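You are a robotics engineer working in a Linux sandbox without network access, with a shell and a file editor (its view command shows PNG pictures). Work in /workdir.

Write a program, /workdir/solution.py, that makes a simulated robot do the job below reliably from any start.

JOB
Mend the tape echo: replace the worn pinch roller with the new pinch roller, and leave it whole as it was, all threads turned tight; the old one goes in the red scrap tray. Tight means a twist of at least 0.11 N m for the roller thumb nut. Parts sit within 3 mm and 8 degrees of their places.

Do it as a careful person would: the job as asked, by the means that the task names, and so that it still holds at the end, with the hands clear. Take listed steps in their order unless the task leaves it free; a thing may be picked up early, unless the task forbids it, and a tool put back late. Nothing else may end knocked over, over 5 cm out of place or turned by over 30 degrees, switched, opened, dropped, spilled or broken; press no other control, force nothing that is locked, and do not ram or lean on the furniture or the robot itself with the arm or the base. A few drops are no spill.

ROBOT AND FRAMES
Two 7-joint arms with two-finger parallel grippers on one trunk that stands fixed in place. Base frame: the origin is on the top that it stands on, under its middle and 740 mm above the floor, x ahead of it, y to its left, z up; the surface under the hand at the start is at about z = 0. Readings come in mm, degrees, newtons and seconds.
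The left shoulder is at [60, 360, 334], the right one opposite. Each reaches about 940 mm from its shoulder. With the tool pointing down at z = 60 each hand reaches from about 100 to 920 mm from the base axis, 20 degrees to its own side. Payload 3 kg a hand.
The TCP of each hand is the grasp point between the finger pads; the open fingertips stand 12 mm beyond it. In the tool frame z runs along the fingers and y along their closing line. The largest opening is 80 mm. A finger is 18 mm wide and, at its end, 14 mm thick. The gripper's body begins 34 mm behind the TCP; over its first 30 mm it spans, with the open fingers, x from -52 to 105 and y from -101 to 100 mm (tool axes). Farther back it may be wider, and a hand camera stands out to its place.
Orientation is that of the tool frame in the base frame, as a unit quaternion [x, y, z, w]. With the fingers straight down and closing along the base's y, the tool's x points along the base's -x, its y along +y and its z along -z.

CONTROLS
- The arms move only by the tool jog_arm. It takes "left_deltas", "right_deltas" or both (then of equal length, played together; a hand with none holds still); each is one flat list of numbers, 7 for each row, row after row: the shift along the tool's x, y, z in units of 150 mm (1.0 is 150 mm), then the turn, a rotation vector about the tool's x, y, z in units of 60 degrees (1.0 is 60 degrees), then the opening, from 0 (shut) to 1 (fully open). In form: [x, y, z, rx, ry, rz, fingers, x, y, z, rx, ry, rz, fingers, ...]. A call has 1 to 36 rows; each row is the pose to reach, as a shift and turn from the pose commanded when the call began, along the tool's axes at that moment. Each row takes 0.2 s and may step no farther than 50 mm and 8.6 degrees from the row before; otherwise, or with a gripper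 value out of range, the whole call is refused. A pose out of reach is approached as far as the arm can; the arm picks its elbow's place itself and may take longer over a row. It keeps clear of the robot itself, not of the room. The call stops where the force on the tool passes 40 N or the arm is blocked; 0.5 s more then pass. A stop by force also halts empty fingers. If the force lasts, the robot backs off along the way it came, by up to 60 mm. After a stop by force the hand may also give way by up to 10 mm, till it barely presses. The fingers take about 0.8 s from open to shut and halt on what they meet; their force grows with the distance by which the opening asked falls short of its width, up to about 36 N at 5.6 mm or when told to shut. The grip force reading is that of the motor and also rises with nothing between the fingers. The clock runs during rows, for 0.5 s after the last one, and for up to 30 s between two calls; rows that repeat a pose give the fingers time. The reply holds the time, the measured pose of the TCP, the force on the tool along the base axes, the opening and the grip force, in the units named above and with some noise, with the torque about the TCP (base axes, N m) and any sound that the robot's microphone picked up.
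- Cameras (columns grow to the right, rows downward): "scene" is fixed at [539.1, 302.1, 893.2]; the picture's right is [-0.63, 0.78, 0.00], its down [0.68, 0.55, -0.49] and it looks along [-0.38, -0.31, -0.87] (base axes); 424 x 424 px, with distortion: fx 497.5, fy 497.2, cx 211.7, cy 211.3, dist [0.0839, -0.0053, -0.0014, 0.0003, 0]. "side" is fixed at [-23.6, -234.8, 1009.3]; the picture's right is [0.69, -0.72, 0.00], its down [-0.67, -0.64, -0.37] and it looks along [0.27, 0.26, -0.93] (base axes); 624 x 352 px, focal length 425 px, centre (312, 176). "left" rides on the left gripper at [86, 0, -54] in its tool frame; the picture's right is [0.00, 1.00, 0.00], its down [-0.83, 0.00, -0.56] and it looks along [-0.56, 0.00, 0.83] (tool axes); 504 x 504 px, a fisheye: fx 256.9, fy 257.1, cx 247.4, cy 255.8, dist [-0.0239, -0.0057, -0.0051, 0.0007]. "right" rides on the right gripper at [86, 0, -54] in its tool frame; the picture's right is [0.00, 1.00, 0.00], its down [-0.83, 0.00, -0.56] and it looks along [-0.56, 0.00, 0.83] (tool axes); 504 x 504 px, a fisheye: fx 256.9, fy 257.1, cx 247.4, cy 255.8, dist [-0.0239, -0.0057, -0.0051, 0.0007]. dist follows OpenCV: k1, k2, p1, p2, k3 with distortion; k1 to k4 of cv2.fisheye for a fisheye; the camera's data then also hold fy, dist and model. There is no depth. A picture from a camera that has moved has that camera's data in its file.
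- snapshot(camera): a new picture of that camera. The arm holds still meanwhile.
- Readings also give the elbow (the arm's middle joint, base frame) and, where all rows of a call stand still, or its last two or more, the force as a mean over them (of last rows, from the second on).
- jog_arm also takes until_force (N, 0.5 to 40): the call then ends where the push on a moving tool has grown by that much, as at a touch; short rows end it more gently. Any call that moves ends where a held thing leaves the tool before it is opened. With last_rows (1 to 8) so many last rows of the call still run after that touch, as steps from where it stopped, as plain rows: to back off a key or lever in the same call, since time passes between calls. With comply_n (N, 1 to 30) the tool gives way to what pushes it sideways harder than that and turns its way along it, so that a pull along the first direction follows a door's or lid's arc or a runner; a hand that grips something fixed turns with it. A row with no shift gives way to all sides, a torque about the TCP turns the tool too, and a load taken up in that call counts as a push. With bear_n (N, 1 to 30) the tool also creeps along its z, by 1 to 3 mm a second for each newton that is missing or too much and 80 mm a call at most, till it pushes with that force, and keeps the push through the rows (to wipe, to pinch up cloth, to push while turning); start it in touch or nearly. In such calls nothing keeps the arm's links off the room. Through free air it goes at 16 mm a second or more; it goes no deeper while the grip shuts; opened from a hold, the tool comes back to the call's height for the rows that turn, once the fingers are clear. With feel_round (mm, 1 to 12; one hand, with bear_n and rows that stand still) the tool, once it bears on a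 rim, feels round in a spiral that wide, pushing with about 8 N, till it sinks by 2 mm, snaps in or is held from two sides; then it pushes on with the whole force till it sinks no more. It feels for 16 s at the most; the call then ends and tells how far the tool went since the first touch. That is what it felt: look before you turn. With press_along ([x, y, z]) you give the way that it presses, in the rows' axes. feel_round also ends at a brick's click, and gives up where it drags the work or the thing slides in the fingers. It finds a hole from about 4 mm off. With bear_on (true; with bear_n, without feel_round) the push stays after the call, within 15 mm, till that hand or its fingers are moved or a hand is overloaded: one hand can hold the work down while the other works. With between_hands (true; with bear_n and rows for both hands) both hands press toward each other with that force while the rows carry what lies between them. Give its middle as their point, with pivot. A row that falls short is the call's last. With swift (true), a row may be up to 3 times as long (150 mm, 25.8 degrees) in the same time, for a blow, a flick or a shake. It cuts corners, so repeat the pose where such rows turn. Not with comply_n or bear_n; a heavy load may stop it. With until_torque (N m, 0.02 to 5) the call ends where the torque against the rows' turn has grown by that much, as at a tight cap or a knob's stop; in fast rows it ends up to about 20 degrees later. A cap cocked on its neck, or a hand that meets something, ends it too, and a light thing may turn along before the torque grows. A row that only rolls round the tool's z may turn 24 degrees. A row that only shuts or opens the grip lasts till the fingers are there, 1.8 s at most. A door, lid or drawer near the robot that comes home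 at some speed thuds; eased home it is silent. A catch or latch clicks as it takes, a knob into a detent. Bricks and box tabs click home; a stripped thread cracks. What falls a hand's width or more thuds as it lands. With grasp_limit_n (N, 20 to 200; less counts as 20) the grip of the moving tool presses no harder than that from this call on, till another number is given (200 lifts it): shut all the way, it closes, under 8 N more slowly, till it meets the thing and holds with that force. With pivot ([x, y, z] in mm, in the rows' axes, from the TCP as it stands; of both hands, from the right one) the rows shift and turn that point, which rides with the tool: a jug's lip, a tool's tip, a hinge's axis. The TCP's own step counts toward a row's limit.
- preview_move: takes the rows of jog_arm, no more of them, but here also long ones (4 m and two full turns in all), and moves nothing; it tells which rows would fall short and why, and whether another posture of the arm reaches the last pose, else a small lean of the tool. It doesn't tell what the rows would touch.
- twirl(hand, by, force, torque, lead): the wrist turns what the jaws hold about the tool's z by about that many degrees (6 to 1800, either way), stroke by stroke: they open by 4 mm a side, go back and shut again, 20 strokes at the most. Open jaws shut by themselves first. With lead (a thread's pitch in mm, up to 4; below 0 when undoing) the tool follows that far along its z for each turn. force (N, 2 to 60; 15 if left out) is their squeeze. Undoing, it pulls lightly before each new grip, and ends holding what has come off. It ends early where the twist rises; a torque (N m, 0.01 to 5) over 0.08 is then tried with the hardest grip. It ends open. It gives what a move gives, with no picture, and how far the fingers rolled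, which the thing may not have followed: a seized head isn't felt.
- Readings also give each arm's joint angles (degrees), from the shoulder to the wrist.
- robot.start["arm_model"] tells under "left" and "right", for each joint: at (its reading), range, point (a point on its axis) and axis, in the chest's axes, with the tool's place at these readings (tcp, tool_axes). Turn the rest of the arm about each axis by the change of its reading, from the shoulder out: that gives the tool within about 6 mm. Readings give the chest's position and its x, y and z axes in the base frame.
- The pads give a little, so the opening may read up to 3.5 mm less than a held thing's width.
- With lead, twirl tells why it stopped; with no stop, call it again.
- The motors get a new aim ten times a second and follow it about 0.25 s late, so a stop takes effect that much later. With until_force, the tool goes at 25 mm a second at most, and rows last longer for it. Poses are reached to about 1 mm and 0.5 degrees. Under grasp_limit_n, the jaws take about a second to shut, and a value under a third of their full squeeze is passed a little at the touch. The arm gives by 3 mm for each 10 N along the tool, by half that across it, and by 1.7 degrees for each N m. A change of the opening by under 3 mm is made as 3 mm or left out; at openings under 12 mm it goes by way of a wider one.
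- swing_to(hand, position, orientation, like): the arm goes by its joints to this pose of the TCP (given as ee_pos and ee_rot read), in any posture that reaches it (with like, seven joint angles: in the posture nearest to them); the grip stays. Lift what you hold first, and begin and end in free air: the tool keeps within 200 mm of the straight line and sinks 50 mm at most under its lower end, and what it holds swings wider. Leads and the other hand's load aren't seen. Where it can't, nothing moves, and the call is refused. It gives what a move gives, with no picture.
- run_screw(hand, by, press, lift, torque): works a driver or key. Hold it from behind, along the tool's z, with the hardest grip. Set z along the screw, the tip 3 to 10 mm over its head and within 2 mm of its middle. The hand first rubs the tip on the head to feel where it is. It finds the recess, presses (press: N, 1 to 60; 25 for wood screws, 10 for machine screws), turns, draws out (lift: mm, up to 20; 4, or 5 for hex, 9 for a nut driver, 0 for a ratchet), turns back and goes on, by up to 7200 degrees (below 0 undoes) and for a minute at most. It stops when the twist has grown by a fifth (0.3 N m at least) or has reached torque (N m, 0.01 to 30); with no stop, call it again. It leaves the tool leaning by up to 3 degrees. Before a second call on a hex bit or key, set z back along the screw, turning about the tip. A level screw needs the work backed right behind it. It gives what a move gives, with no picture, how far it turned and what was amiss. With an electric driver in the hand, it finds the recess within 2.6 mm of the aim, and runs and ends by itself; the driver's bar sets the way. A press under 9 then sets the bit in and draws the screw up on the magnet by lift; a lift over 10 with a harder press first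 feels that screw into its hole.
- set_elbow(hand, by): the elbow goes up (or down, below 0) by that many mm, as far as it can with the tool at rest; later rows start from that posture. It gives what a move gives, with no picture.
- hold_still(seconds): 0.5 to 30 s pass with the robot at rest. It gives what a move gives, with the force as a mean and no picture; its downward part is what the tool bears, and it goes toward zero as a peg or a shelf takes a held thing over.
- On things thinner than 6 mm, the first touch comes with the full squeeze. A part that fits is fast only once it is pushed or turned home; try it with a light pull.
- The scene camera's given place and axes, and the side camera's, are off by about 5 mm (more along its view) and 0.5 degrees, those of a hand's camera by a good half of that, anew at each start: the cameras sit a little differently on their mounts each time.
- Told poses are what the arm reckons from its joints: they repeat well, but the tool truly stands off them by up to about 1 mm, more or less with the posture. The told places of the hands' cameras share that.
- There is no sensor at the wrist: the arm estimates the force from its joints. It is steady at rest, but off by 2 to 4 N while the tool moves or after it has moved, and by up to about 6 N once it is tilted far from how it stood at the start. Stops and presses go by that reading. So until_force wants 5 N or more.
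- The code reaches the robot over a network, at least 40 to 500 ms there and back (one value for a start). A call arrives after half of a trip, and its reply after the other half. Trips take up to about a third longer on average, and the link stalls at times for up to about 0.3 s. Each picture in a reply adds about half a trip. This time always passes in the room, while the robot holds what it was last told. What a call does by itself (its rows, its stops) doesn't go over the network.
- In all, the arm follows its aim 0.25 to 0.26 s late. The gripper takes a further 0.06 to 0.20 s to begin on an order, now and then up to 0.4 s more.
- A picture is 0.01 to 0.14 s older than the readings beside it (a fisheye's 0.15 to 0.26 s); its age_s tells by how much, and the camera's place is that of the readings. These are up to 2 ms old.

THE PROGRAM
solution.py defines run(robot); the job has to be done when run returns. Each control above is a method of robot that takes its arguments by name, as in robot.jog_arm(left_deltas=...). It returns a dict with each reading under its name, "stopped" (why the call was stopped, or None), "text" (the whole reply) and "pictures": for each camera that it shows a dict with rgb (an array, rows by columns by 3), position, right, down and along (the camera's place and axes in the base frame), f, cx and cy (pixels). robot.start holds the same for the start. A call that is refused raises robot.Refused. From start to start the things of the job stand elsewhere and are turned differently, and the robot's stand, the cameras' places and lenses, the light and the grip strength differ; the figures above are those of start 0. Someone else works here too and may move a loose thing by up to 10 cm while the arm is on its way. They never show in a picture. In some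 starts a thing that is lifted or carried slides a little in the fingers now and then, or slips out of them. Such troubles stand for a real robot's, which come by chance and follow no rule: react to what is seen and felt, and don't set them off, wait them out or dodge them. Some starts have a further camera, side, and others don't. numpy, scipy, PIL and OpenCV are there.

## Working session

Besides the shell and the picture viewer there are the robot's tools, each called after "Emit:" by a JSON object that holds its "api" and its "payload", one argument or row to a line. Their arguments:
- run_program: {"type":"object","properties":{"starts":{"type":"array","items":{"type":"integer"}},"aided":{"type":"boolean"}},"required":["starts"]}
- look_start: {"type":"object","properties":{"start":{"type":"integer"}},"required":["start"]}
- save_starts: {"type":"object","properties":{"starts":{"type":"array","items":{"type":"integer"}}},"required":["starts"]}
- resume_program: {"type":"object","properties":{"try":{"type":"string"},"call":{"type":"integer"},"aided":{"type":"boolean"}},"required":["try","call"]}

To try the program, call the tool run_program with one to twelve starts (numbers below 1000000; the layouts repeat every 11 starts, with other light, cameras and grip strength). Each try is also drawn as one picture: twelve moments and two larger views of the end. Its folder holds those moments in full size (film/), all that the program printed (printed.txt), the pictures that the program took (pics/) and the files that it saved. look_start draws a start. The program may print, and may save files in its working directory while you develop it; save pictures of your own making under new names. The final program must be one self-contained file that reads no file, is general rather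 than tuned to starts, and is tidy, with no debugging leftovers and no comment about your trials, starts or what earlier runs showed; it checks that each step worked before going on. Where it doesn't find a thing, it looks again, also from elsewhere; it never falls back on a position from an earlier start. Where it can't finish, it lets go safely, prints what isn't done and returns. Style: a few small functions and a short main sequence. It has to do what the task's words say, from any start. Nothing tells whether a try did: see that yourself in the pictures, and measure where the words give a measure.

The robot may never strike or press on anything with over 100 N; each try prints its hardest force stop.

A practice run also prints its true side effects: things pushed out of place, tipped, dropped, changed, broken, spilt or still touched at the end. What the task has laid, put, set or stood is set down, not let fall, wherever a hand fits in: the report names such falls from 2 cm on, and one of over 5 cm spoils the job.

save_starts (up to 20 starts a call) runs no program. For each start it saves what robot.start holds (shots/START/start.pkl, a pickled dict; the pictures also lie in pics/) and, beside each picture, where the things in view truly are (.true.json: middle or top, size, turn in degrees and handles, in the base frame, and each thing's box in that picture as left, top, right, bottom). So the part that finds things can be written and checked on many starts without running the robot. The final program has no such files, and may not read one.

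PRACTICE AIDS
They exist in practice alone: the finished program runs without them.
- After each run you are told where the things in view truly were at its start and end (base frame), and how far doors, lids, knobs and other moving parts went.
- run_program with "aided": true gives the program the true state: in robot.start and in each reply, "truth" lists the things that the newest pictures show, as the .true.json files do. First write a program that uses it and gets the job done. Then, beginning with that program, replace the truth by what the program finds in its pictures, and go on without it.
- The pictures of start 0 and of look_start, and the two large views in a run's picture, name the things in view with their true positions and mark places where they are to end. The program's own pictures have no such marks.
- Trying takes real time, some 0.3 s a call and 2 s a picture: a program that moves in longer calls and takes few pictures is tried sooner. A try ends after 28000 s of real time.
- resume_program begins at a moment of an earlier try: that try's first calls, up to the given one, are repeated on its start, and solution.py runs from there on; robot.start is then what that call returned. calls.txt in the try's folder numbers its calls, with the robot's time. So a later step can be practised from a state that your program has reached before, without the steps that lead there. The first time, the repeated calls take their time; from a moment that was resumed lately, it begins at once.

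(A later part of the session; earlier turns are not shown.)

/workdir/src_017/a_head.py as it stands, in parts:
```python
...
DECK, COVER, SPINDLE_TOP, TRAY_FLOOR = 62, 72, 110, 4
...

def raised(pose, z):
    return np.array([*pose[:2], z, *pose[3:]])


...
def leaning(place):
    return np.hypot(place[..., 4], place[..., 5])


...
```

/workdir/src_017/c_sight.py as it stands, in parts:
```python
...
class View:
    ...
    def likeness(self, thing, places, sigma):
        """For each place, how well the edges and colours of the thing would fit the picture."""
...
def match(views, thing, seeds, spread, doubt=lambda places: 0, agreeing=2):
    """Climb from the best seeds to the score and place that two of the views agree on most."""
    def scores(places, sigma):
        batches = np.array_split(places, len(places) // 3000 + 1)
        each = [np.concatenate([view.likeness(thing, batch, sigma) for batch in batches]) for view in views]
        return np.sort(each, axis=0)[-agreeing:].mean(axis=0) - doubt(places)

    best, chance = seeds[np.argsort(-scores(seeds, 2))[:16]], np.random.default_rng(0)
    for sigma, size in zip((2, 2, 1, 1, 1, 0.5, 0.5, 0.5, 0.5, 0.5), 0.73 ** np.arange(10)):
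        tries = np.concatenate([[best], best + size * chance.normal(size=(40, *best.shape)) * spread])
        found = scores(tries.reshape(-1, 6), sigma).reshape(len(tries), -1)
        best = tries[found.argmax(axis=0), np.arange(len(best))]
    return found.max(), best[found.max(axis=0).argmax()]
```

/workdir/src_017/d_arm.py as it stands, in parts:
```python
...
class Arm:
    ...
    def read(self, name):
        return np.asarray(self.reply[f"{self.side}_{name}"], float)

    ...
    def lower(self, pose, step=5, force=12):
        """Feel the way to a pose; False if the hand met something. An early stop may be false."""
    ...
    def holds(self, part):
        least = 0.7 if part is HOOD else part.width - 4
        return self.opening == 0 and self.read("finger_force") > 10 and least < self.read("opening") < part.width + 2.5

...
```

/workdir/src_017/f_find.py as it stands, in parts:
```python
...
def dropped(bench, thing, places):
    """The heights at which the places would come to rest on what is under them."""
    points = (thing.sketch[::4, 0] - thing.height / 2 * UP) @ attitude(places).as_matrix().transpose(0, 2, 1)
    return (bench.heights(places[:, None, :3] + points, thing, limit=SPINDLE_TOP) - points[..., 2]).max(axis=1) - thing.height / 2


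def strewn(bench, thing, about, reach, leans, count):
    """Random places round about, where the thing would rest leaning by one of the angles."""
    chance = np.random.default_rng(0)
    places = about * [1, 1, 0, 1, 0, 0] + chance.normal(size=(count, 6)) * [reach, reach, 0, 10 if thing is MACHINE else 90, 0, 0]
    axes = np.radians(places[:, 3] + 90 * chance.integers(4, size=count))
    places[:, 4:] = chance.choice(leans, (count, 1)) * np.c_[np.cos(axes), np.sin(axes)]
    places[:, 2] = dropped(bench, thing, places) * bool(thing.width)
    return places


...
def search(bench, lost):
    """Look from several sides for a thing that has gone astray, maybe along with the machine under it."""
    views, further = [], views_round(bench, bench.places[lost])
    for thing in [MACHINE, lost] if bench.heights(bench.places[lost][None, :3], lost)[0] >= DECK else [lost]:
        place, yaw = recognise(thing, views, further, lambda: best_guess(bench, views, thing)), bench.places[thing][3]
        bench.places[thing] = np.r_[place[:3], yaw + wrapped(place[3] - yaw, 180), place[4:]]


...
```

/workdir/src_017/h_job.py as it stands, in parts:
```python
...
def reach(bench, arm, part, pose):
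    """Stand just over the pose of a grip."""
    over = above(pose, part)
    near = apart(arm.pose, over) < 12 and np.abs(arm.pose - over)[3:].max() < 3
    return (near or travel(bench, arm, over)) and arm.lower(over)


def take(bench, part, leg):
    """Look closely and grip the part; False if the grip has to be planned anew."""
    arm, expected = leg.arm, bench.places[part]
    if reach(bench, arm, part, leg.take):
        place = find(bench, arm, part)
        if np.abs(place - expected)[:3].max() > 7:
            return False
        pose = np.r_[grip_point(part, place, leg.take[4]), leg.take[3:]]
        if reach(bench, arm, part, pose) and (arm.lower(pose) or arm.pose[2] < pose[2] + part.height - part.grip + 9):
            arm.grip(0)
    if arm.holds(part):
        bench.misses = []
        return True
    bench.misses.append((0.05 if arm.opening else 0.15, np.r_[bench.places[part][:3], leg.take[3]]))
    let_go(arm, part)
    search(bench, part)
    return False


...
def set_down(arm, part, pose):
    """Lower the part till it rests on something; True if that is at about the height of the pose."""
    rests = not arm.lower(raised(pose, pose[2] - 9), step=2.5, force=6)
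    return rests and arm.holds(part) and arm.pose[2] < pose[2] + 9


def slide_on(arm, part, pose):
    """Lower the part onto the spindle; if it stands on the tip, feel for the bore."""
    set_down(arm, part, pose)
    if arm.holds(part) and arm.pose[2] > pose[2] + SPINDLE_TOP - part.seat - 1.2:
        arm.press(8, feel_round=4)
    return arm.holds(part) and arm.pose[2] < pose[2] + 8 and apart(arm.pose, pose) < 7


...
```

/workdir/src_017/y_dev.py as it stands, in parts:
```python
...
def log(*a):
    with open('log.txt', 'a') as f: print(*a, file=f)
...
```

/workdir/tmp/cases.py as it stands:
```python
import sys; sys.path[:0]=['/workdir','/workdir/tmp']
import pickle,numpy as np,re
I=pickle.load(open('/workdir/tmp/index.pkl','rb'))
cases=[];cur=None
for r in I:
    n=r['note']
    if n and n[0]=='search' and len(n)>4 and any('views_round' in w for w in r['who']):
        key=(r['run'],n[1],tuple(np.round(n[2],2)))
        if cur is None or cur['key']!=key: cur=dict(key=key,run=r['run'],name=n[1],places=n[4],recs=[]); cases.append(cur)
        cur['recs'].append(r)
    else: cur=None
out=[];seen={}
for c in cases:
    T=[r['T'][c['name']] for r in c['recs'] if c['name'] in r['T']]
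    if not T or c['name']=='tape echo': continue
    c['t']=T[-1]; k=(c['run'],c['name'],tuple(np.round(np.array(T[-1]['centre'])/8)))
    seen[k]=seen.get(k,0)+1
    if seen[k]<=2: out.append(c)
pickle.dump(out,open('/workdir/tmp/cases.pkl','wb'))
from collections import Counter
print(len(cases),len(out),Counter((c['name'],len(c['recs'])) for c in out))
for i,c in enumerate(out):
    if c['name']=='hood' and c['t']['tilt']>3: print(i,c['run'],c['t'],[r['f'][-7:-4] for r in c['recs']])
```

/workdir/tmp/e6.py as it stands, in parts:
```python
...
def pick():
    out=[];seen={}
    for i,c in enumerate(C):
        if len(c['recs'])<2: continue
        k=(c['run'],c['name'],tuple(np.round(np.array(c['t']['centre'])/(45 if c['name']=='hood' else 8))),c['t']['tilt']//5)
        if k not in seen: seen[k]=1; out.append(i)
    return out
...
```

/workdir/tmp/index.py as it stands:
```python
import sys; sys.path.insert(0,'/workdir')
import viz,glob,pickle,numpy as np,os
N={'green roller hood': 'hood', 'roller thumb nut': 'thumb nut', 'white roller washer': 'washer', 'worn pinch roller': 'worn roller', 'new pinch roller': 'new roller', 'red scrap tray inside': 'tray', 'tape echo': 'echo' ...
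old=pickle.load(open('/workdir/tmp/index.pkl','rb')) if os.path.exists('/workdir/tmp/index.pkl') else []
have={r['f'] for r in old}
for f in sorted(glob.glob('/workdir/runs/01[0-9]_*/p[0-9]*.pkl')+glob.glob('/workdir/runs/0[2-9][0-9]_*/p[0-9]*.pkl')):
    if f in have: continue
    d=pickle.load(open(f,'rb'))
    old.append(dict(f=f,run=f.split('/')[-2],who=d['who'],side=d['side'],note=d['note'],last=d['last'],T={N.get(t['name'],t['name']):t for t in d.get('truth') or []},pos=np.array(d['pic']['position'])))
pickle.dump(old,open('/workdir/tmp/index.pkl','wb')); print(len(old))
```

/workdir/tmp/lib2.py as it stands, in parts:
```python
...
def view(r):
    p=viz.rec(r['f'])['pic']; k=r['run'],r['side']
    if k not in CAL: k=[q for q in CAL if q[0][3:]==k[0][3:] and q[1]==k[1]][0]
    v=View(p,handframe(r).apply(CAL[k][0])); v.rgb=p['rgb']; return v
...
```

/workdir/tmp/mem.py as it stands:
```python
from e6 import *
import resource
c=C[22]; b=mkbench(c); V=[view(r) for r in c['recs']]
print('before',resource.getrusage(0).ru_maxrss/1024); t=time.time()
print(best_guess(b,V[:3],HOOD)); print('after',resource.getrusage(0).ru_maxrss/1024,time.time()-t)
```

```bash
cd /workdir && export OMP_NUM_THREADS=1 && python tmp/index.py && python tmp/cases.py; grep -n "slide_on\|LEG\|SEARCH\|RESULT" runs/017_start91/log.txt | cut -c1-230 | tail -60
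```

```text
3584
409 163 Counter({('hood', 4): 80, ('hood', 3): 12, ('worn roller', 4): 8, ('thumb nut', 4): 7, ('washer', 1): 7, ('washer', 4): 7, ('thumb nut', 3): 7, ('hood', 2): 6, ('new roller', 3): 6, ('new roller', 4): 5, ('washer', 3): 5, ('hood', 5): 4, ('new roller', 2): 2, ('thumb nut', 2): 2, ('thumb nut', 1): 2, ('hood', 1): 1, ('worn roller', 3): 1, ('hood', 6): 1})
13 016_start70 {'name': 'green roller hood', 'centre': [475.0, -235.0, 38.0], 'size': [91.0, 75.0, 77.0], 'yaw': 36.0, 'tilt': 90, 'foot_top_z': [0.0, 75.0]} ['089', '093', '097', '101']
14 016_start70 {'name': 'green roller hood', 'centre': [476.0, -236.0, 38.0], 'size': [91.0, 75.0, 77.0], 'yaw': 36.0, 'tilt': 90, 'foot_top_z': [0.0, 75.0]} ['112', '116', '120', '124']
19 016_start71 {'name': 'green roller hood', 'centre': [276.0, -90.0, 110.0], 'size': [91.0, 75.0, 77.0], 'yaw': -96.0, 'tilt': 90, 'foot_top_z': [72.0, 147.0]} ['074', '078', '082', '086']
20 016_start71 {'name': 'green roller hood', 'centre': [276.0, -90.0, 110.0], 'size': [91.0, 75.0, 77.0], 'yaw': -96.0, 'tilt': 90, 'foot_top_z': [72.0, 147.0]} ['108', '112', '116', '120']
21 016_start71 {'name': 'green roller hood', 'centre': [269.0, -93.0, 110.0], 'size': [91.0, 75.0, 77.0], 'yaw': -103.0, 'tilt': 90, 'foot_top_z': [72.0, 147.0]} ['280', '284', '288', '292']
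22 016_start72 {'name': 'green roller hood', 'centre': [257.0, -295.0, 39.0], 'size': [91.0, 75.0, 77.0], 'yaw': -10.0, 'tilt': 153, 'foot_top_z': [-16.0, 94.0]} ['034', '039', '043', '050']
23 016_start72 {'name': 'green roller hood', 'centre': [259.0, -296.0, 39.0], 'size': [91.0, 75.0, 77.0], 'yaw': -9.0, 'tilt': 153, 'foot_top_z': [-16.0, 94.0]} ['068', '076', '080', '085']
24 016_start72 {'name': 'green roller hood', 'centre': [261.0, -298.0, 39.0], 'size': [91.0, 75.0, 77.0], 'yaw': -9.0, 'tilt': 153, 'foot_top_z': [-16.0, 94.0]} ['138', '146', '150', '155']
25 016_start72 {'name': 'green roller hood', 'centre': [262.0, -299.0, 39.0], 'size': [91.0, 75.0, 77.0], 'yaw': -9.0, 'tilt': 153, 'foot_top_z': [-16.0, 94.0]} ['173', '181', '185', '190']
26 016_start72 {'name': 'green roller hood', 'centre': [264.0, -300.0, 39.0], 'size': [91.0, 75.0, 77.0], 'yaw': -9.0, 'tilt': 153, 'foot_top_z': [-16.0, 94.0]} ['210', '218', '222', '227']
27 016_start72 {'name': 'green roller hood', 'centre': [297.0, -301.0, 38.0], 'size': [91.0, 75.0, 77.0], 'yaw': -10.0, 'tilt': 146, 'foot_top_z': [-15.0, 91.0]} ['245', '253', '257', '262']
28 016_start72 {'name': 'green roller hood', 'centre': [295.0, -373.0, 38.0], 'size': [91.0, 75.0, 77.0], 'yaw': -9.0, 'tilt': 90, 'foot_top_z': [0.0, 75.0]} ['303', '307', '311', '315']
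29 016_start72 {'name': 'green roller hood', 'centre': [297.0, -364.0, 38.0], 'size': [91.0, 75.0, 77.0], 'yaw': -10.0, 'tilt': 90, 'foot_top_z': [0.0, 75.0]} ['336', '343', '347', '352']
30 016_start72 {'name': 'green roller hood', 'centre': [299.0, -356.0, 38.0], 'size': [91.0, 75.0, 77.0], 'yaw': -6.0, 'tilt': 90, 'foot_top_z': [0.0, 75.0]} ['373', '380', '384', '389']
31 016_start72 {'name': 'green roller hood', 'centre': [299.0, -353.0, 38.0], 'size': [91.0, 75.0, 77.0], 'yaw': -3.0, 'tilt': 90, 'foot_top_z': [0.0, 75.0]} ['409', '416', '420', '425']
32 016_start72 {'name': 'green roller hood', 'centre': [300.0, -348.0, 38.0], 'size': [91.0, 75.0, 77.0], 'yaw': -2.0, 'tilt': 90, 'foot_top_z': [0.0, 75.0]} ['480', '487', '491', '495']
33 016_start72 {'name': 'green roller hood', 'centre': [300.0, -347.0, 38.0], 'size': [91.0, 75.0, 77.0], 'yaw': -2.0, 'tilt': 90, 'foot_top_z': [0.0, 75.0]} ['515', '522', '526', '530']
34 016_start72 {'name': 'green roller hood', 'centre': [300.0, -345.0, 38.0], 'size': [91.0, 75.0, 77.0], 'yaw': -2.0, 'tilt': 90, 'foot_top_z': [0.0, 75.0]} ['550', '557', '561', '565']
35 016_start72 {'name': 'green roller hood', 'centre': [301.0, -340.0, 38.0], 'size': [91.0, 75.0, 77.0], 'yaw': -2.0, 'tilt': 90, 'foot_top_z': [0.0, 75.0]} ['620', '627', '631', '635']
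36 016_start72 {'name': 'green roller hood', 'centre': [301.0, -339.0, 38.0], 'size': [91.0, 75.0, 77.0], 'yaw': -2.0, 'tilt': 90, 'foot_top_z': [0.0, 75.0]} ['655', '662', '666', '670']
37 016_start73 {'name': 'green roller hood', 'centre': [279.0, -227.0, 107.0], 'size': [91.0, 75.0, 77.0], 'yaw': -100.0, 'tilt': 8, 'foot_top_z': [62.0, 152.0]} ['034', '038', '042', '050']
47 016_start74 {'name': 'green roller hood', 'centre': [159.0, -194.0, 38.0], 'size': [91.0, 75.0, 77.0], 'yaw': 29.0, 'tilt': 146, 'foot_top_z': [-15.0, 91.0]} ['034', '039', '043', '052']
48 016_start74 {'name': 'green roller hood', 'centre': [160.0, -192.0, 38.0], 'size': [91.0, 75.0, 77.0], 'yaw': 29.0, 'tilt': 146, 'foot_top_z': [-15.0, 91.0]} ['067', '072', '080', '084']
49 016_start74 {'name': 'green roller hood', 'centre': [157.0, -187.0, 38.0], 'size': [91.0, 75.0, 77.0], 'yaw': 26.0, 'tilt': 146, 'foot_top_z': [-15.0, 91.0]} ['099', '104', '112', '116']
50 016_start74 {'name': 'green roller hood', 'centre': [157.0, -186.0, 38.0], 'size': [91.0, 75.0, 77.0], 'yaw': 26.0, 'tilt': 146, 'foot_top_z': [-15.0, 91.0]} ['131', '136', '144', '148']
51 016_start74 {'name': 'green roller hood', 'centre': [159.0, -159.0, 38.0], 'size': [91.0, 75.0, 77.0], 'yaw': -23.0, 'tilt': 146, 'foot_top_z': [-15.0, 91.0]} ['163', '168', '176', '180']
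52 016_start74 {'name': 'green roller hood', 'centre': [168.0, -152.0, 38.0], 'size': [91.0, 75.0, 77.0], 'yaw': -24.0, 'tilt': 146, 'foot_top_z': [-15.0, 91.0]} ['203', '207', '212', '219']
53 016_start74 {'name': 'green roller hood', 'centre': [168.0, -151.0, 38.0], 'size': [91.0, 75.0, 77.0], 'yaw': -25.0, 'tilt': 146, 'foot_top_z': [-15.0, 91.0]} ['246', '250', '254', '261']
54 016_start74 {'name': 'green roller hood', 'centre': [164.0, -147.0, 38.0], 'size': [91.0, 75.0, 77.0], 'yaw': -20.0, 'tilt': 146, 'foot_top_z': [-15.0, 91.0]} ['375', '380', '388', '392']
55 016_start74 {'name': 'green roller hood', 'centre': [163.0, -146.0, 38.0], 'size': [91.0, 75.0, 77.0], 'yaw': -19.0, 'tilt': 146, 'foot_top_z': [-15.0, 91.0]} ['416', '421', '429', '433']
56 016_start74 {'name': 'green roller hood', 'centre': [155.0, -143.0, 38.0], 'size': [91.0, 75.0, 77.0], 'yaw': -17.0, 'tilt': 146, 'foot_top_z': [-15.0, 91.0]} ['785', '790', '798', '802']
57 016_start74 {'name': 'green roller hood', 'centre': [154.0, -142.0, 38.0], 'size': [91.0, 75.0, 77.0], 'yaw': -17.0, 'tilt': 146, 'foot_top_z': [-15.0, 91.0]} ['826', '831', '839', '843']
64 016_start75 {'name': 'green roller hood', 'centre': [237.0, 253.0, 46.0], 'size': [91.0, 75.0, 77.0], 'yaw': -92.0, 'tilt': 90, 'foot_top_z': [0.0, 91.0]} ['429', '433', '437', '441']
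65 016_start75 {'name': 'green roller hood', 'centre': [237.0, 253.0, 46.0], 'size': [91.0, 75.0, 77.0], 'yaw': -92.0, 'tilt': 90, 'foot_top_z': [0.0, 91.0]} ['459', '463', '470', '474']
69 016_start76 {'name': 'green roller hood', 'centre': [292.0, -159.0, 103.0], 'size': [91.0, 75.0, 77.0], 'yaw': -67.0, 'tilt': 4, 'foot_top_z': [62.0, 145.0]} ['150', '154', '158', '166']
70 016_start76 {'name': 'green roller hood', 'centre': [364.0, -451.0, 38.0], 'size': [91.0, 75.0, 77.0], 'yaw': 116.0, 'tilt': 146, 'foot_top_z': [-15.0, 91.0]} ['188', '196', '200', '204']
71 016_start76 {'name': 'green roller hood', 'centre': [391.0, -437.0, 38.0], 'size': [91.0, 75.0, 77.0], 'yaw': 122.0, 'tilt': 146, 'foot_top_z': [-15.0, 91.0]} ['216', '220', '224', '228']
72 016_start76 {'name': 'green roller hood', 'centre': [418.0, -422.0, 38.0], 'size': [91.0, 75.0, 77.0], 'yaw': 122.0, 'tilt': 146, 'foot_top_z': [-15.0, 91.0]} ['239', '243', '247', '251']
73 016_start76 {'name': 'green roller hood', 'centre': [420.0, -422.0, 38.0], 'size': [91.0, 75.0, 77.0], 'yaw': 123.0, 'tilt': 146, 'foot_top_z': [-15.0, 91.0]} ['263', '267', '271', '275']
74 016_start76 {'name': 'green roller hood', 'centre': [422.0, -421.0, 38.0], 'size': [91.0, 75.0, 77.0], 'yaw': 123.0, 'tilt': 146, 'foot_top_z': [-15.0, 91.0]} ['287', '291', '295', '299']
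75 016_start76 {'name': 'green roller hood', 'centre': [423.0, -420.0, 38.0], 'size': [91.0, 75.0, 77.0], 'yaw': 123.0, 'tilt': 146, 'foot_top_z': [-15.0, 91.0]} ['311', '315', '319', '323']
76 016_start76 {'name': 'green roller hood', 'centre': [426.0, -420.0, 38.0], 'size': [91.0, 75.0, 77.0], 'yaw': 123.0, 'tilt': 146, 'foot_top_z': [-15.0, 91.0]} ['335', '339', '343', '347']
77 016_start76 {'name': 'green roller hood', 'centre': [428.0, -420.0, 38.0], 'size': [91.0, 75.0, 77.0], 'yaw': 124.0, 'tilt': 146, 'foot_top_z': [-15.0, 91.0]} ['383', '387', '391', '395']
78 016_start76 {'name': 'green roller hood', 'centre': [455.0, -403.0, 39.0], 'size': [91.0, 75.0, 77.0], 'yaw': 125.0, 'tilt': 154, 'foot_top_z': [-15.0, 93.0]} ['407', '411', '415', '419']
79 016_start76 {'name': 'green roller hood', 'centre': [457.0, -401.0, 39.0], 'size': [91.0, 75.0, 77.0], 'yaw': 123.0, 'tilt': 152, 'foot_top_z': [-16.0, 94.0]} ['431', '435', '439', '443']
80 016_start76 {'name': 'green roller hood', 'centre': [457.0, -382.0, 39.0], 'size': [91.0, 75.0, 77.0], 'yaw': 113.0, 'tilt': 149, 'foot_top_z': [-15.0, 92.0]} ['488', '492', '496', '500']
81 016_start76 {'name': 'green roller hood', 'centre': [458.0, -381.0, 38.0], 'size': [91.0, 75.0, 77.0], 'yaw': 112.0, 'tilt': 148, 'foot_top_z': [-15.0, 92.0]} ['512', '516', '520', '531']
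82 016_start76 {'name': 'green roller hood', 'centre': [460.0, -381.0, 38.0], 'size': [91.0, 75.0, 77.0], 'yaw': 110.0, 'tilt': 147, 'foot_top_z': [-15.0, 91.0]} ['580', '584', '588', '599']
83 016_start76 {'name': 'green roller hood', 'centre': [460.0, -381.0, 38.0], 'size': [91.0, 75.0, 77.0], 'yaw': 110.0, 'tilt': 147, 'foot_top_z': [-15.0, 91.0]} ['614', '618', '622', '633']
86 016_start77 {'name': 'green roller hood', 'centre': [235.0, -187.0, 107.0], 'size': [91.0, 75.0, 77.0], 'yaw': -103.0, 'tilt': 11, 'foot_top_z': [60.0, 154.0]} ['108', '113', '121', '125']
87 016_start77 {'name': 'green roller hood', 'centre': [235.0, -197.0, 105.0], 'size': [91.0, 75.0, 77.0], 'yaw': -104.0, 'tilt': 11, 'foot_top_z': [58.0, 152.0]} ['142', '147', '155', '159']
88 016_start77 {'name': 'green roller hood', 'centre': [235.0, -198.0, 105.0], 'size': [91.0, 75.0, 77.0], 'yaw': -104.0, 'tilt': 11, 'foot_top_z': [58.0, 152.0]} ['176', '181', '189', '193']
104 016_start80 {'name': 'green roller hood', 'centre': [281.0, -98.0, 112.0], 'size': [91.0, 75.0, 77.0], 'yaw': -125.0, 'tilt': 8, 'foot_top_z': [68.0, 157.0]} ['063', '067', '071', '075']
105 016_start80 {'name': 'green roller hood', 'centre': [298.0, -104.0, 113.0], 'size': [91.0, 75.0, 77.0], 'yaw': -120.0, 'tilt': 26, 'foot_top_z': [62.0, 164.0]} ['092', '096', '100']
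108 016_start80 {'name': 'green roller hood', 'centre': [298.0, -104.0, 113.0], 'size': [91.0, 75.0, 77.0], 'yaw': -120.0, 'tilt': 26, 'foot_top_z': [62.0, 164.0]} ['104']
117 016_start81 {'name': 'green roller hood', 'centre': [426.0, -256.0, 39.0], 'size': [91.0, 75.0, 77.0], 'yaw': 166.0, 'tilt': 153, 'foot_top_z': [-16.0, 94.0]} ['067', '071', '075', '079']
118 016_start81 {'name': 'green roller hood', 'centre': [423.0, -255.0, 39.0], 'size': [91.0, 75.0, 77.0], 'yaw': 167.0, 'tilt': 153, 'foot_top_z': [-16.0, 94.0]} ['095', '103', '107', '111']
119 016_start81 {'name': 'green roller hood', 'centre': [420.0, -255.0, 39.0], 'size': [91.0, 75.0, 77.0], 'yaw': 167.0, 'tilt': 153, 'foot_top_z': [-16.0, 94.0]} ['123', '127', '131', '135']
120 016_start81 {'name': 'green roller hood', 'centre': [419.0, -254.0, 39.0], 'size': [91.0, 75.0, 77.0], 'yaw': 167.0, 'tilt': 153, 'foot_top_z': [-16.0, 94.0]} ['149', '153', '157', '161']
121 016_start81 {'name': 'green roller hood', 'centre': [410.0, -253.0, 39.0], 'size': [91.0, 75.0, 77.0], 'yaw': 167.0, 'tilt': 153, 'foot_top_z': [-16.0, 94.0]} ['295', '299', '303', '307']
122 016_start81 {'name': 'green roller hood', 'centre': [408.0, -252.0, 39.0], 'size': [91.0, 75.0, 77.0], 'yaw': 167.0, 'tilt': 153, 'foot_top_z': [-16.0, 94.0]} ['319', '323', '327', '331']
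123 016_start81 {'name': 'green roller hood', 'centre': [401.0, -252.0, 39.0], 'size': [91.0, 75.0, 77.0], 'yaw': 167.0, 'tilt': 153, 'foot_top_z': [-16.0, 94.0]} ['369', '373', '377', '381']
124 016_start81 {'name': 'green roller hood', 'centre': [400.0, -252.0, 39.0], 'size': [91.0, 75.0, 77.0], 'yaw': 166.0, 'tilt': 153, 'foot_top_z': [-16.0, 94.0]} ['395', '399', '403', '407']
125 016_start81 {'name': 'green roller hood', 'centre': [395.0, -251.0, 39.0], 'size': [91.0, 75.0, 77.0], 'yaw': 166.0, 'tilt': 153, 'foot_top_z': [-16.0, 94.0]} ['469', '473', '477', '481']
126 016_start81 {'name': 'green roller hood', 'centre': [391.0, -250.0, 39.0], 'size': [91.0, 75.0, 77.0], 'yaw': 164.0, 'tilt': 153, 'foot_top_z': [-16.0, 94.0]} ['493', '497', '501', '505']
127 016_start81 {'name': 'green roller hood', 'centre': [386.0, -249.0, 39.0], 'size': [91.0, 75.0, 77.0], 'yaw': 164.0, 'tilt': 153, 'foot_top_z': [-16.0, 94.0]} ['545', '549', '553', '557']
128 016_start81 {'name': 'green roller hood', 'centre': [383.0, -249.0, 39.0], 'size': [91.0, 75.0, 77.0], 'yaw': 163.0, 'tilt': 153, 'foot_top_z': [-16.0, 94.0]} ['571', '575', '579', '583']
129 016_start81 {'name': 'green roller hood', 'centre': [412.0, -244.0, 39.0], 'size': [91.0, 75.0, 77.0], 'yaw': -154.0, 'tilt': 153, 'foot_top_z': [-16.0, 94.0]} ['595', '599', '603', '607']
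130 016_start81 {'name': 'green roller hood', 'centre': [415.0, -240.0, 39.0], 'size': [91.0, 75.0, 77.0], 'yaw': -154.0, 'tilt': 153, 'foot_top_z': [-16.0, 94.0]} ['619', '623', '627', '631']
132 017_start83 {'name': 'green roller hood', 'centre': [262.0, -37.0, 110.0], 'size': [91.0, 75.0, 77.0], 'yaw': -103.0, 'tilt': 90, 'foot_top_z': [72.0, 147.0]} ['034', '038', '042']
133 017_start84 {'name': 'green roller hood', 'centre': [289.0, -286.0, 105.0], 'size': [91.0, 75.0, 77.0], 'yaw': -76.0, 'tilt': 5, 'foot_top_z': [62.0, 149.0]} ['034', '038', '043', '050']
142 017_start85 {'name': 'green roller hood', 'centre': [234.0, -54.0, 105.0], 'size': [91.0, 75.0, 77.0], 'yaw': -110.0, 'tilt': 5, 'foot_top_z': [62.0, 149.0]} ['034', '039', '043']
143 017_start86 {'name': 'green roller hood', 'centre': [252.0, -462.0, 38.0], 'size': [91.0, 75.0, 77.0], 'yaw': 111.0, 'tilt': 146, 'foot_top_z': [-15.0, 91.0]} ['037', '044', '048']
144 017_start87 {'name': 'green roller hood', 'centre': [422.0, -363.0, 38.0], 'size': [91.0, 75.0, 77.0], 'yaw': 152.0, 'tilt': 146, 'foot_top_z': [-15.0, 91.0]} ['037', '044', '048']
145 017_start88 {'name': 'green roller hood', 'centre': [387.0, -197.0, 38.0], 'size': [91.0, 75.0, 77.0], 'yaw': -72.0, 'tilt': 90, 'foot_top_z': [0.0, 75.0]} ['034', '040', '047']
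146 017_start89 {'name': 'green roller hood', 'centre': [265.0, -64.0, 105.0], 'size': [91.0, 75.0, 77.0], 'yaw': -73.0, 'tilt': 5, 'foot_top_z': [62.0, 148.0]} ['034', '038', '042']
153 017_start90 {'name': 'green roller hood', 'centre': [241.0, -299.0, 38.0], 'size': [91.0, 75.0, 77.0], 'yaw': 17.0, 'tilt': 90, 'foot_top_z': [0.0, 75.0]} ['034', '038', '042']
158 017_start91 {'name': 'green roller hood', 'centre': [502.0, 266.0, 46.0], 'size': [91.0, 75.0, 77.0], 'yaw': -146.0, 'tilt': 90, 'foot_top_z': [0.0, 91.0]} ['599', '603', '607', '611', '618', '622']
162 017_start93 {'name': 'green roller hood', 'centre': [365.0, -79.0, 40.0], 'size': [91.0, 75.0, 77.0], 'yaw': -92.0, 'tilt': 150, 'foot_top_z': [-15.0, 94.0]} ['034', '038', '042']
193:   LEG worn roller tray right cost 0.64 [379.5 -56.6  86.   60.    0. ] [280.2 182.2  18.   60.    0. ] [280.2 182.2   4.   15.7   0.    0. ] 0.9s
231:   LEG new roller seat right cost 0.60 [ 432.2 -324.3   14.    60.     0. ] [380.  -56.6  86.   60.    0. ] [380.  -56.6  72.  -28.8   0.    0. ] 1.0s
248:   SEARCH new roller [ 404.6 -190.3   72.   -28.8    0.     0. ]
268:   RESULT new roller WRONG [-20.8  92.6   0. ] lean 0 true [430.0, -324.0, 8.0] 0
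272:   LEG new roller seat left cost 0.30 [ 409.2 -231.4   14.  -228.     0. ] [ 237.4 -143.6   90.  -228.     0. ] [ 237.4 -143.6   76.   -28.8    0.     0. ] 1.0s
292:182 t561 put>slide_on>set_down>lower jog_a l {'left_deltas': 22, 'until_force': 6} [ 237.8 -143.9  122.3] y132.5 p-0.1 op 36.3 g 33.6 F [-1.2, -0.5, 2.8] q [  49   18   21  131  -12   32 -149]  stopped in row 8 (left hand): th
294:183 t562 put>slide_on>set_down>lower jog_a l {'left_deltas': 17, 'until_force': 6} [ 237.8 -143.8  122. ] y132.5 p-0.1 op 36.3 g 34.3 F [-0.8, -0.5, 1.3] q [  49   19   21  131  -12   32 -149]  stopped in row 3 (left hand): th
308:   LEG new roller seat left cost 0.04 [ 407.2 -233.2   14.  -228.     0. ] [ 237.5 -143.9   90.  -228.     0. ] [ 237.5 -143.9   76.   -28.4    0.     0. ] 1.0s
325:203 t594 put>slide_on>set_down>lower jog_a l {'left_deltas': 22, 'until_force': 6} [ 237.2 -144.4  123.2] y132.0 p-0.3 op 36.3 g 33.7 F [0.1, -1.6, 1.1] q [  46   19   24  130  -14   33 -148]  stopped in row 7 (left hand): the
327:204 t596 put>slide_on>set_down>lower jog_a l {'left_deltas': 17, 'until_force': 6} [ 237.2 -144.3  123. ] y132.0 p-0.3 op 36.3 g 34.3 F [0.1, -2.1, 0.7] q [  46   19   24  130  -14   33 -148]  stopped in row 3 (left hand): the
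344:   LEG new roller seat left cost 0.05 [ 406.2 -234.4   14.  -228.     0. ] [ 237.2 -143.8   90.  -228.     0. ] [ 237.2 -143.8   76.   -28.4    0.     0. ] 1.0s
361:224 t630 put>slide_on>set_down>lower jog_a l {'left_deltas': 22, 'until_force': 6} [ 237.7 -143.6  113.8] y132.4 p-0.2 op 36.3 g 34.3 F [0.0, -2.0, -0.2] q [  60   19   10  131   -6   31 -153]  stopped in row 11 (left hand): t
363:225 t631 put>slide_on>set_down>lower jog_a l {'left_deltas': 14, 'until_force': 6} [ 237.7 -143.6  113.5] y132.4 p-0.2 op 36.3 g 34.0 F [-0.7, -0.8, -1.0] q [  60   19   10  131   -6   31 -153]  stopped in row 2 (left hand): t
378:   LEG new roller seat left cost 0.04 [ 405.1 -236.5   14.  -228.     0. ] [ 237.1 -143.8   90.  -228.     0. ] [ 237.1 -143.8   76.   -28.4    0.     0. ] 1.0s
396:245 t664 put>slide_on>set_down>lower jog_a l {'left_deltas': 22, 'until_force': 6} [ 237.3 -144.4  122. ] y131.8 p0.2 op 36.3 g 34.2 F [1.0, -2.3, 0.3] q [  56   18   14  130   -8   33 -152]  stopped in row 8 (left hand): the 
398:246 t665 put>slide_on>set_down>lower jog_a l {'left_deltas': 17, 'until_force': 6} [ 237.2 -144.1  121.7] y131.8 p0.1 op 36.3 g 34.0 F [0.8, -2.4, -0.3] q [  56   18   14  131   -8   32 -152]  stopped in row 2 (left hand): the
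414:   LEG new roller seat left cost 0.05 [ 404.8 -237.4   14.  -228.     0. ] [ 237.4 -143.9   90.  -228.     0. ] [ 237.4 -143.9   76.   -28.5    0.     0. ] 1.0s
431:266 t703 put>slide_on>set_down>lower jog_a l {'left_deltas': 22, 'until_force': 6} [ 237.2 -143.8   90.3] y132.1 p-0.0 op 36.3 g 33.8 F [-0.9, 0.5, 1.7] q [  55   22   14  130  -11   28 -149]  stopped in row 21 (left hand): th
433:267 t705 put>slide_on>set_down>lower jog_a l {'left_deltas': 4, 'until_force': 6} [ 237.2 -143.8   90.3] y132.1 p-0.0 op 36.3 g 33.8 F [-0.6, 0.8, 2.2] q [  55   22   14  130  -11   28 -149]  stopped in row 3 (left hand): the 
440:   LEG washer seat left cost 0.12 [ 345.8 -117.8   85.5 -160.     0. ] [ 237.1 -143.7  105.5 -196.     0. ] [ 237.1 -143.7   92.   -28.4    0.     0. ] 0.2s
456:   SEARCH washer [ 237.  -142.6   92.   -28.4    0.     0. ]
478:   RESULT washer WRONG [-67.9 -14.3  -4. ] lean 0 true [345.0, -119.0, 76.0] 0
480:   LEG washer seat left cost 0.89 [ 277.1 -133.3   81.5    0.     0. ] [ 236.9 -144.   105.5  -16.     0. ] [ 236.9 -144.    92.   -28.8    0.     0. ] 1.0s
497:   SEARCH washer [ 237.2 -143.6   92.   -28.8    0.     0. ]
519:   RESULT washer right [-0.6 -1.2  0. ] lean 16 true [254.0, -95.0, 69.0] 165
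521:   LEG washer seat left cost 1.22 [ 253.4  -96.2   80.3 -116.    15. ] [ 345.4 -118.6   85.5 -144.     0. ] [ 345.4 -118.6   72.   -28.8    0.     0. ] 0.9s
548:   LEG washer seat left cost 0.08 [ 350.2 -116.4   85.5 -208.     0. ] [ 236.6 -144.4  105.5 -208.     0. ] [ 236.6 -144.4   92.   -28.8    0.     0. ] 0.1s
567:354 t883 put>slide_on>set_down>lower jog_a l {'left_deltas': 17, 'until_force': 6} [ 237.3 -143.9  121.7] y152.0 p-0.1 op 26.8 g 34.1 F [1.0, -0.6, -0.1] q [  61   18   10  131   -6   32 -133]  stopped in row 9 (left hand): th
569:355 t884 put>slide_on>set_down>lower jog_a l {'left_deltas': 11, 'until_force': 6} [ 237.3 -143.8  121.6] y152.0 p-0.1 op 26.8 g 34.2 F [1.6, -2.2, -1.4] q [  61   18   10  131   -6   32 -133]  stopped in row 3 (left hand): th
583:   LEG washer seat left cost 0.06 [ 350.1 -116.5   85.5 -208.     0. ] [ 236.9 -143.9  105.5 -208.     0. ] [ 236.9 -143.9   92.   -28.9    0.     0. ] 0.1s
601:375 t911 put>slide_on>set_down>lower jog_a l {'left_deltas': 17, 'until_force': 6} [ 237.4 -143.7  121.3] y152.2 p0.1 op 26.8 g 34.2 F [0.0, -3.1, 1.3] q [  58   18   12  131   -6   32 -133]  stopped in row 8 (left hand): the 
603:376 t912 put>slide_on>set_down>lower jog_a l {'left_deltas': 10, 'until_force': 6} [ 237.4 -143.7  121.4] y152.2 p0.1 op 26.8 g 34.4 F [0.7, -3.4, 1.7] q [  58   18   12  131   -6   32 -133]  stopped in row 2 (left hand): the 
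619:   LEG washer seat left cost 0.08 [ 349.5 -117.2   85.5 -208.     0. ] [ 237.2 -143.9  105.5 -208.     0. ] [ 237.2 -143.9   92.   -28.7    0.     0. ] 0.1s
635:396 t939 put>slide_on>set_down>lower jog_a l {'left_deltas': 17, 'until_force': 6} [ 237.2 -144.4  121.1] y152.1 p0.1 op 26.8 g 33.5 F [2.4, -0.9, 0.8] q [  54   18   16  130   -9   33 -131]  stopped in row 8 (left hand): the 
637:397 t940 put>slide_on>set_down>lower jog_a l {'left_deltas': 10, 'until_force': 6} [ 237.1 -144.   120.7] y152.1 p-0.2 op 26.8 g 33.7 F [1.1, -2.2, -0.8] q [  54   18   16  131   -9   32 -131]  stopped in row 2 (left hand): th
653:   LEG washer seat left cost 0.10 [ 349.3 -118.5   85.5 -164.     0. ] [ 237.3 -144.2  105.5 -196.     0. ] [ 237.3 -144.2   92.   -28.8    0.     0. ] 0.1s
672:419 t975 put>slide_on>set_down>lower jog_a l {'left_deltas': 17, 'until_force': 6} [ 237.  -143.7  113.6] y163.8 p-0.0 op 26.6 g 33.8 F [-0.5, -1.2, 1.0] q [  52   19   18  131  -11   31 -118]  stopped in row 12 (left hand): t
674:420 t977 put>slide_on>set_down>lower jog_a l {'left_deltas': 7, 'until_force': 6} [ 237.  -143.7  106.1] y163.8 p-0.0 op 26.6 g 33.8 F [-0.1, -0.5, 1.0] q [  52   20   18  131  -12   30 -117]  stopped in row 6 (left hand): the
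682:   LEG thumb nut seat left cost 0.04 [ 318.3 -170.1   85.5 -208.     0. ] [ 237.3 -144.   114.5 -208.     0. ] [ 237.3 -144.   101.   -28.9    0.     0. ] 0.1s
699:   SEARCH thumb nut [ 237.9 -144.3  101.   -28.9    0.     0. ]
735:   RESULT thumb nut right [ 0.3 -0.7 -1.9] lean 34 true [296.0, -140.0, 74.0] 146
739:   LEG thumb nut seat left cost 1.83 [ 296.3 -140.7   81.8  -28.    30. ] [ 317.3 -170.2   85.5  -28.     0. ] [ 317.3 -170.2   72.   -28.9    0.     0. ] 0.9s
766:   LEG thumb nut seat left cost 0.03 [ 309.3 -165.8   85.5  -28.     0. ] [ 237.4 -143.2  114.5  -28.     0. ] [ 237.4 -143.2  101.   -28.9    0.     0. ] 0.1s
785:489 t1144 put>slide_on>set_down>lower jog_a l {'left_deltas': 13, 'until_force': 6} [ 237.3 -142.8  118.4] y-28.0 p0.2 op 23.5 g 34.5 F [1.6, -2.7, -0.6] q [-67 -24 139 130  27  35  24]  stopped in row 10 (left hand): the forc
787:490 t1145 put>slide_on>set_down>lower jog_a l {'left_deltas': 5, 'until_force': 6} [ 237.2 -143.4  114.6] y-28.4 p-0.2 op 23.5 g 33.5 F [2.5, -1.8, 1.7] q [-68 -24 140 129  28  35  23]  stopped in row 4 (left hand): the force 
803:   LEG thumb nut seat left cost 3.89 [ 309.7 -165.6   89.1 -104.   -45. ] [ 316.7 -170.1   88.9 -108.    30. ] [ 316.7 -170.1   72.   -29.     0.     0. ] 0.8s
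831:   LEG thumb nut seat left cost 1.16 [ 316.7 -180.7   87.5 -108.   -30. ] [ 316.7 -170.1   88.9 -108.    30. ] [ 316.7 -170.1   72.   -29.     0.     0. ] 0.8s
858:   LEG thumb nut seat left cost 0.06 [ 315.3 -172.3   85.5  -28.     0. ] [ 236.8 -142.9  114.5  -28.     0. ] [ 236.8 -142.9  101.   -29.     0.     0. ] 0.1s
874:   SEARCH thumb nut [ 269.1 -153.4  101.   -29.     0.     0. ]
895:   RESULT thumb nut right [-0.1 -0.5  0. ] lean 0 true [302.0, -153.0, 78.0] 0
897:   LEG thumb nut seat left cost 0.06 [ 301.9 -153.5   85.5  -40.     0. ] [ 237.3 -144.   114.5  -40.     0. ] [ 237.3 -144.   101.   -28.7    0.     0. ] 1.0s
916:573 t1301 put>slide_on>set_down>lower jog_a l {'left_deltas': 14, 'until_force': 6} [ 236.6 -142.6  119.8] y-40.3 p0.2 op 25.1 g 34.3 F [-1.8, -1.0, -1.2] q [-54 -30 126 129  40  39   2]  stopped in row 9 (left hand): the forc
918:574 t1303 put>slide_on>set_down>lower jog_a l {'left_deltas': 6, 'until_force': 6} [ 236.6 -142.6  119.7] y-40.3 p0.2 op 25.1 g 34.1 F [-1.3, -1.8, 0.2] q [-54 -31 126 129  40  40   3]  stopped in row 2 (left hand): the force 
933:   LEG hood seat left cost 0.11 [ 429.4   79.9   75.  -204.     0. ] [ 242.3 -145.8  137.  -204.2    0. ] [ 242.3 -145.8   62.   -29.     0.     0. ] 6.5s
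952:   SEARCH hood [341.6 -25.4  62.  -29.    0.    0. ]
1005:   RESULT hood right [ 0.6  1.9 -3.6] lean 90 true [502.0, 266.0, 46.0] 90
1007:   LEG hood seat right cost 1.59 [472.3 246.7  46.   36.   30. ] [475.  230.   78.4 152.  -30. ] [475.  230.    0.  -55.2   0.    0. ] 10.4s
1032:   SEARCH hood [475.6 230.5   0.  -55.2   0.    0. ]
1057:   RESULT hood right [ 0.4 -0.8  0. ] lean 0 true [450.0, 244.0, 38.0] 0
1059:   LEG hood seat left cost 0.14 [ 450.4  243.2   75.  -116.     0. ] [ 243.2 -147.   137.   -26.2    0. ] [ 243.2 -147.    62.   -28.5    0.     0. ] 8.3s
```

```bash
cd /workdir && cat > tmp/stops.py <<'E'
import glob,re,sys
from collections import defaultdict
out=defaultdict(list)
for f in sorted(glob.glob('/workdir/runs/%s/log.txt'%sys.argv[1])):
    part=None; cur=None
    for l in open(f):
        m=re.match(r'\s+LEG (\w+ ?\w*?) (aside|tray|seat)',l)
        if m: part=m[1]; cur=None
        if 'slide_on' in l and 'jog_a' in l:
            z=float(re.search(r'\} \[\s*\S+\s+\S+\s+(\S+?)\s*\]',l)[1])
            if cur is None: cur=[f.split('/')[-2][:3]+'/'+f.split('start')[-1].split('/')[0]]; out[part].append(cur)
            cur.append(('P' if 'feel_round' in l else 'e' if 'bear_n' in l else '')+'%.1f'%z)
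for p,v in out.items():
    print(p,len(v))
    print('  '+' | '.join(' '.join(c) for c in v))
E
python tmp/stops.py "01[4-7]_*"
```

```text
new roller 29
  015/58 90.6 90.5 | 015/59 90.3 90.2 | 015/61 124.5 124.4 P90.3 e90.3 | 015/62 114.1 113.4 | 015/62 90.3 90.3 | 015/63 122.5 122.3 | 015/63 121.8 113.3 | 015/63 122.9 121.9 | 015/63 121.9 122.6 | 015/63 123.2 123.1 P90.1 e90.1 | 015/65 113.3 98.7 | 015/65 89.9 89.9 | 015/66 122.6 114.8 | 015/66 90.5 89.6 | 015/68 89.4 89.5 | 015/69 89.5 89.5 | 016/75 122.4 109.6 | 016/75 89.6 89.6 | 016/77 110.6 90.3 | 017/84 113.9 101.9 | 017/84 122.2 121.8 | 017/84 122.8 122.9 P89.5 e89.5 | 017/89 122.3 122.2 | 017/89 90.0 90.0 | 017/91 122.3 122.0 | 017/91 123.2 123.0 | 017/91 113.8 113.5 | 017/91 122.0 121.7 | 017/91 90.3 90.3
washer 20
  015/58 105.6 105.6 | 015/59 122.1 119.6 | 015/59 105.2 105.1 | 015/61 105.3 105.3 | 015/62 121.7 121.5 | 015/62 121.1 105.2 | 015/63 121.4 121.3 | 015/63 120.7 113.1 | 015/65 119.4 113.4 | 015/66 105.5 105.5 | 015/68 106.2 106.2 | 015/69 106.2 106.2 | 016/75 120.9 105.2 | 016/77 106.3 106.3 | 017/84 109.7 106.2 | 017/89 120.8 105.2 | 017/91 121.7 121.6 | 017/91 121.3 121.4 | 017/91 121.1 120.7 | 017/91 113.6 106.1
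thumb nut 16
  015/58 121.3 122.2 | 015/59 120.1 120.1 | 015/61 119.8 119.8 | 015/62 120.5 120.5 | 015/63 119.9 119.8 | 015/65 120.4 120.4 | 015/66 119.9 119.9 | 015/68 121.2 121.2 | 015/69 120.7 120.7 | 016/75 121.2 120.3 | 016/77 114.0 114.0 | 016/77 120.3 120.2 | 017/84 113.3 | 017/84 120.1 120.1 | 017/91 118.4 114.6 | 017/91 119.8 119.7
```

```bash
cd /workdir && python - <<'E'
import re
def sub(f,a,b):
    s=open(f).read(); assert s.count(a)==1,(f,a,s.count(a)); open(f,'w').write(s.replace(a,b))
sub('src/h_job.py','''    """Lower the part onto the spindle; if it stands on the tip, feel for the bore."""
    set_down(arm, part, pose)
    if arm.holds(part) and arm.pose[2] > pose[2] + SPINDLE_TOP - part.seat - 1.2:
''','''    """Lower the part onto the spindle; if it stops on the tip or the shoulder, feel for the bore."""
    set_down(arm, part, pose)
    if arm.holds(part) and arm.pose[2] > pose[2] + 7.8:
''')
sub('src/h_job.py','''        if reach(bench, arm, part, pose) and (arm.lower(pose) or arm.pose[2] < pose[2] + part.height - part.grip + 9):
''','''        highest = pose[2] + part.height - part.grip + 9 + part.width / 2 * np.sin(np.radians(leaning(place)))
        if reach(bench, arm, part, pose) and (arm.lower(pose) or arm.pose[2] < highest):
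''')
sub('src/a_head.py','''def raised(pose, z):''','''def in_batches(function, rows):
    return np.concatenate([function(batch) for batch in np.array_split(rows, len(rows) // 2000 + 1)])


def raised(pose, z):''')
sub('src/c_sight.py','''    """Climb from the best seeds to the score and place that two of the views agree on most."""
    def scores(places, sigma):
        batches = np.array_split(places, len(places) // 3000 + 1)
        each = [np.concatenate([view.likeness(thing, batch, sigma) for batch in batches]) for view in views]
        return np.sort(each, axis=0)[-agreeing:].mean(axis=0) - doubt(places)

    best, chance = seeds[np.argsort(-scores(seeds, 2))[:16]], np.random.default_rng(0)
''','''    """Climb from the best seeds to the score and place that some of the views agree on most."""
    def scores(places, sigma=2):
        return np.sort([view.likeness(thing, places, sigma) for view in views], axis=0)[-agreeing:].mean(axis=0) - doubt(places)

    best, chance = seeds[np.argsort(-in_batches(scores, seeds))[:16]], np.random.default_rng(0)
''')
sub('src/f_find.py','''    places[:, 2] = dropped(bench, thing, places) * bool(thing.width)
''','''    places[:, 2] = in_batches(partial(dropped, bench, thing), places) if thing.width else 0
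''')
E
export OMP_NUM_THREADS=1; cd tmp; python mem.py; python - <<'E'
from e6 import *
for i,c in enumerate(C):
    if c['name']!='hood' and i in pick(): print(i,c['run'],c['name'],c['t']['centre'],c['t']['tilt'],len(c['recs']))
E
```

```text
before 190.796875
(np.float64(0.9761997620347566), array([ 257.59, -294.4 ,    0.64,   83.69,  -22.09, -149.78]))
after 246.70703125 23.535749197006226
1 013_start47 new roller [354.0, -73.0, 80.0] 0 2
3 013_start50 thumb nut [181.0, -47.0, 107.0] 0 2
5 013_start54 new roller [283.0, -403.0, 8.0] 0 2
7 015_start60 thumb nut [243.0, -78.0, 72.0] 159 2
16 016_start70 thumb nut [299.0, 44.0, 72.0] 157 4
42 016_start73 worn roller [277.0, -310.0, 84.0] 0 4
44 016_start73 new roller [205.0, -557.0, 8.0] 0 4
45 016_start73 new roller [348.0, -158.0, 80.0] 0 4
46 016_start73 new roller [311.0, -224.0, 80.0] 41 4
58 016_start75 washer [271.0, -215.0, 96.0] 0 4
59 016_start75 washer [343.0, -154.0, 76.0] 180 4
60 016_start75 washer [342.0, -139.0, 76.0] 180 4
61 016_start75 worn roller [318.0, -97.0, 80.0] 0 4
89 016_start77 worn roller [300.0, 80.0, 8.0] 0 4
90 016_start77 new roller [262.0, -282.0, 8.0] 0 4
91 016_start77 thumb nut [218.0, -139.0, 72.0] 158 4
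93 016_start78 worn roller [243.0, -46.0, 84.0] 0 4
94 016_start78 worn roller [252.0, 65.0, 70.0] 0 4
102 016_start79 new roller [115.0, 9.0, 8.0] 0 4
106 016_start80 washer [291.0, -124.0, 71.0] 20 4
110 016_start80 thumb nut [268.0, -136.0, 74.0] 180 4
112 016_start80 thumb nut [291.0, -153.0, 75.0] 57 4
113 016_start80 washer [298.0, -131.0, 74.0] 10 4
114 016_start80 washer [291.0, -123.0, 71.0] 20 4
134 017_start84 thumb nut [321.0, -305.0, 72.0] 159 3
135 017_start84 new roller [204.0, -557.0, 8.0] 0 3
136 017_start84 new roller [337.0, -182.0, 80.0] 0 3
137 017_start84 new roller [293.0, -258.0, 83.0] 73 3
139 017_start84 washer [312.0, -288.0, 72.0] 0 3
140 017_start84 washer [308.0, -292.0, 72.0] 0 3
141 017_start84 thumb nut [344.0, -291.0, 78.0] 0 3
147 017_start89 thumb nut [284.0, -18.0, 74.0] 90 3
149 017_start89 new roller [214.0, -224.0, 8.0] 0 3
150 017_start89 new roller [160.0, -192.0, 8.0] 0 3
151 017_start89 thumb nut [284.0, 30.0, 84.0] 90 3
154 017_start91 worn roller [237.0, -143.0, 84.0] 0 3
155 017_start91 washer [254.0, -95.0, 69.0] 165 3
156 017_start91 thumb nut [296.0, -140.0, 74.0] 146 4
157 017_start91 thumb nut [302.0, -153.0, 78.0] 0 3
160 017_start92 washer [290.0, 51.0, 71.0] 159 3
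```

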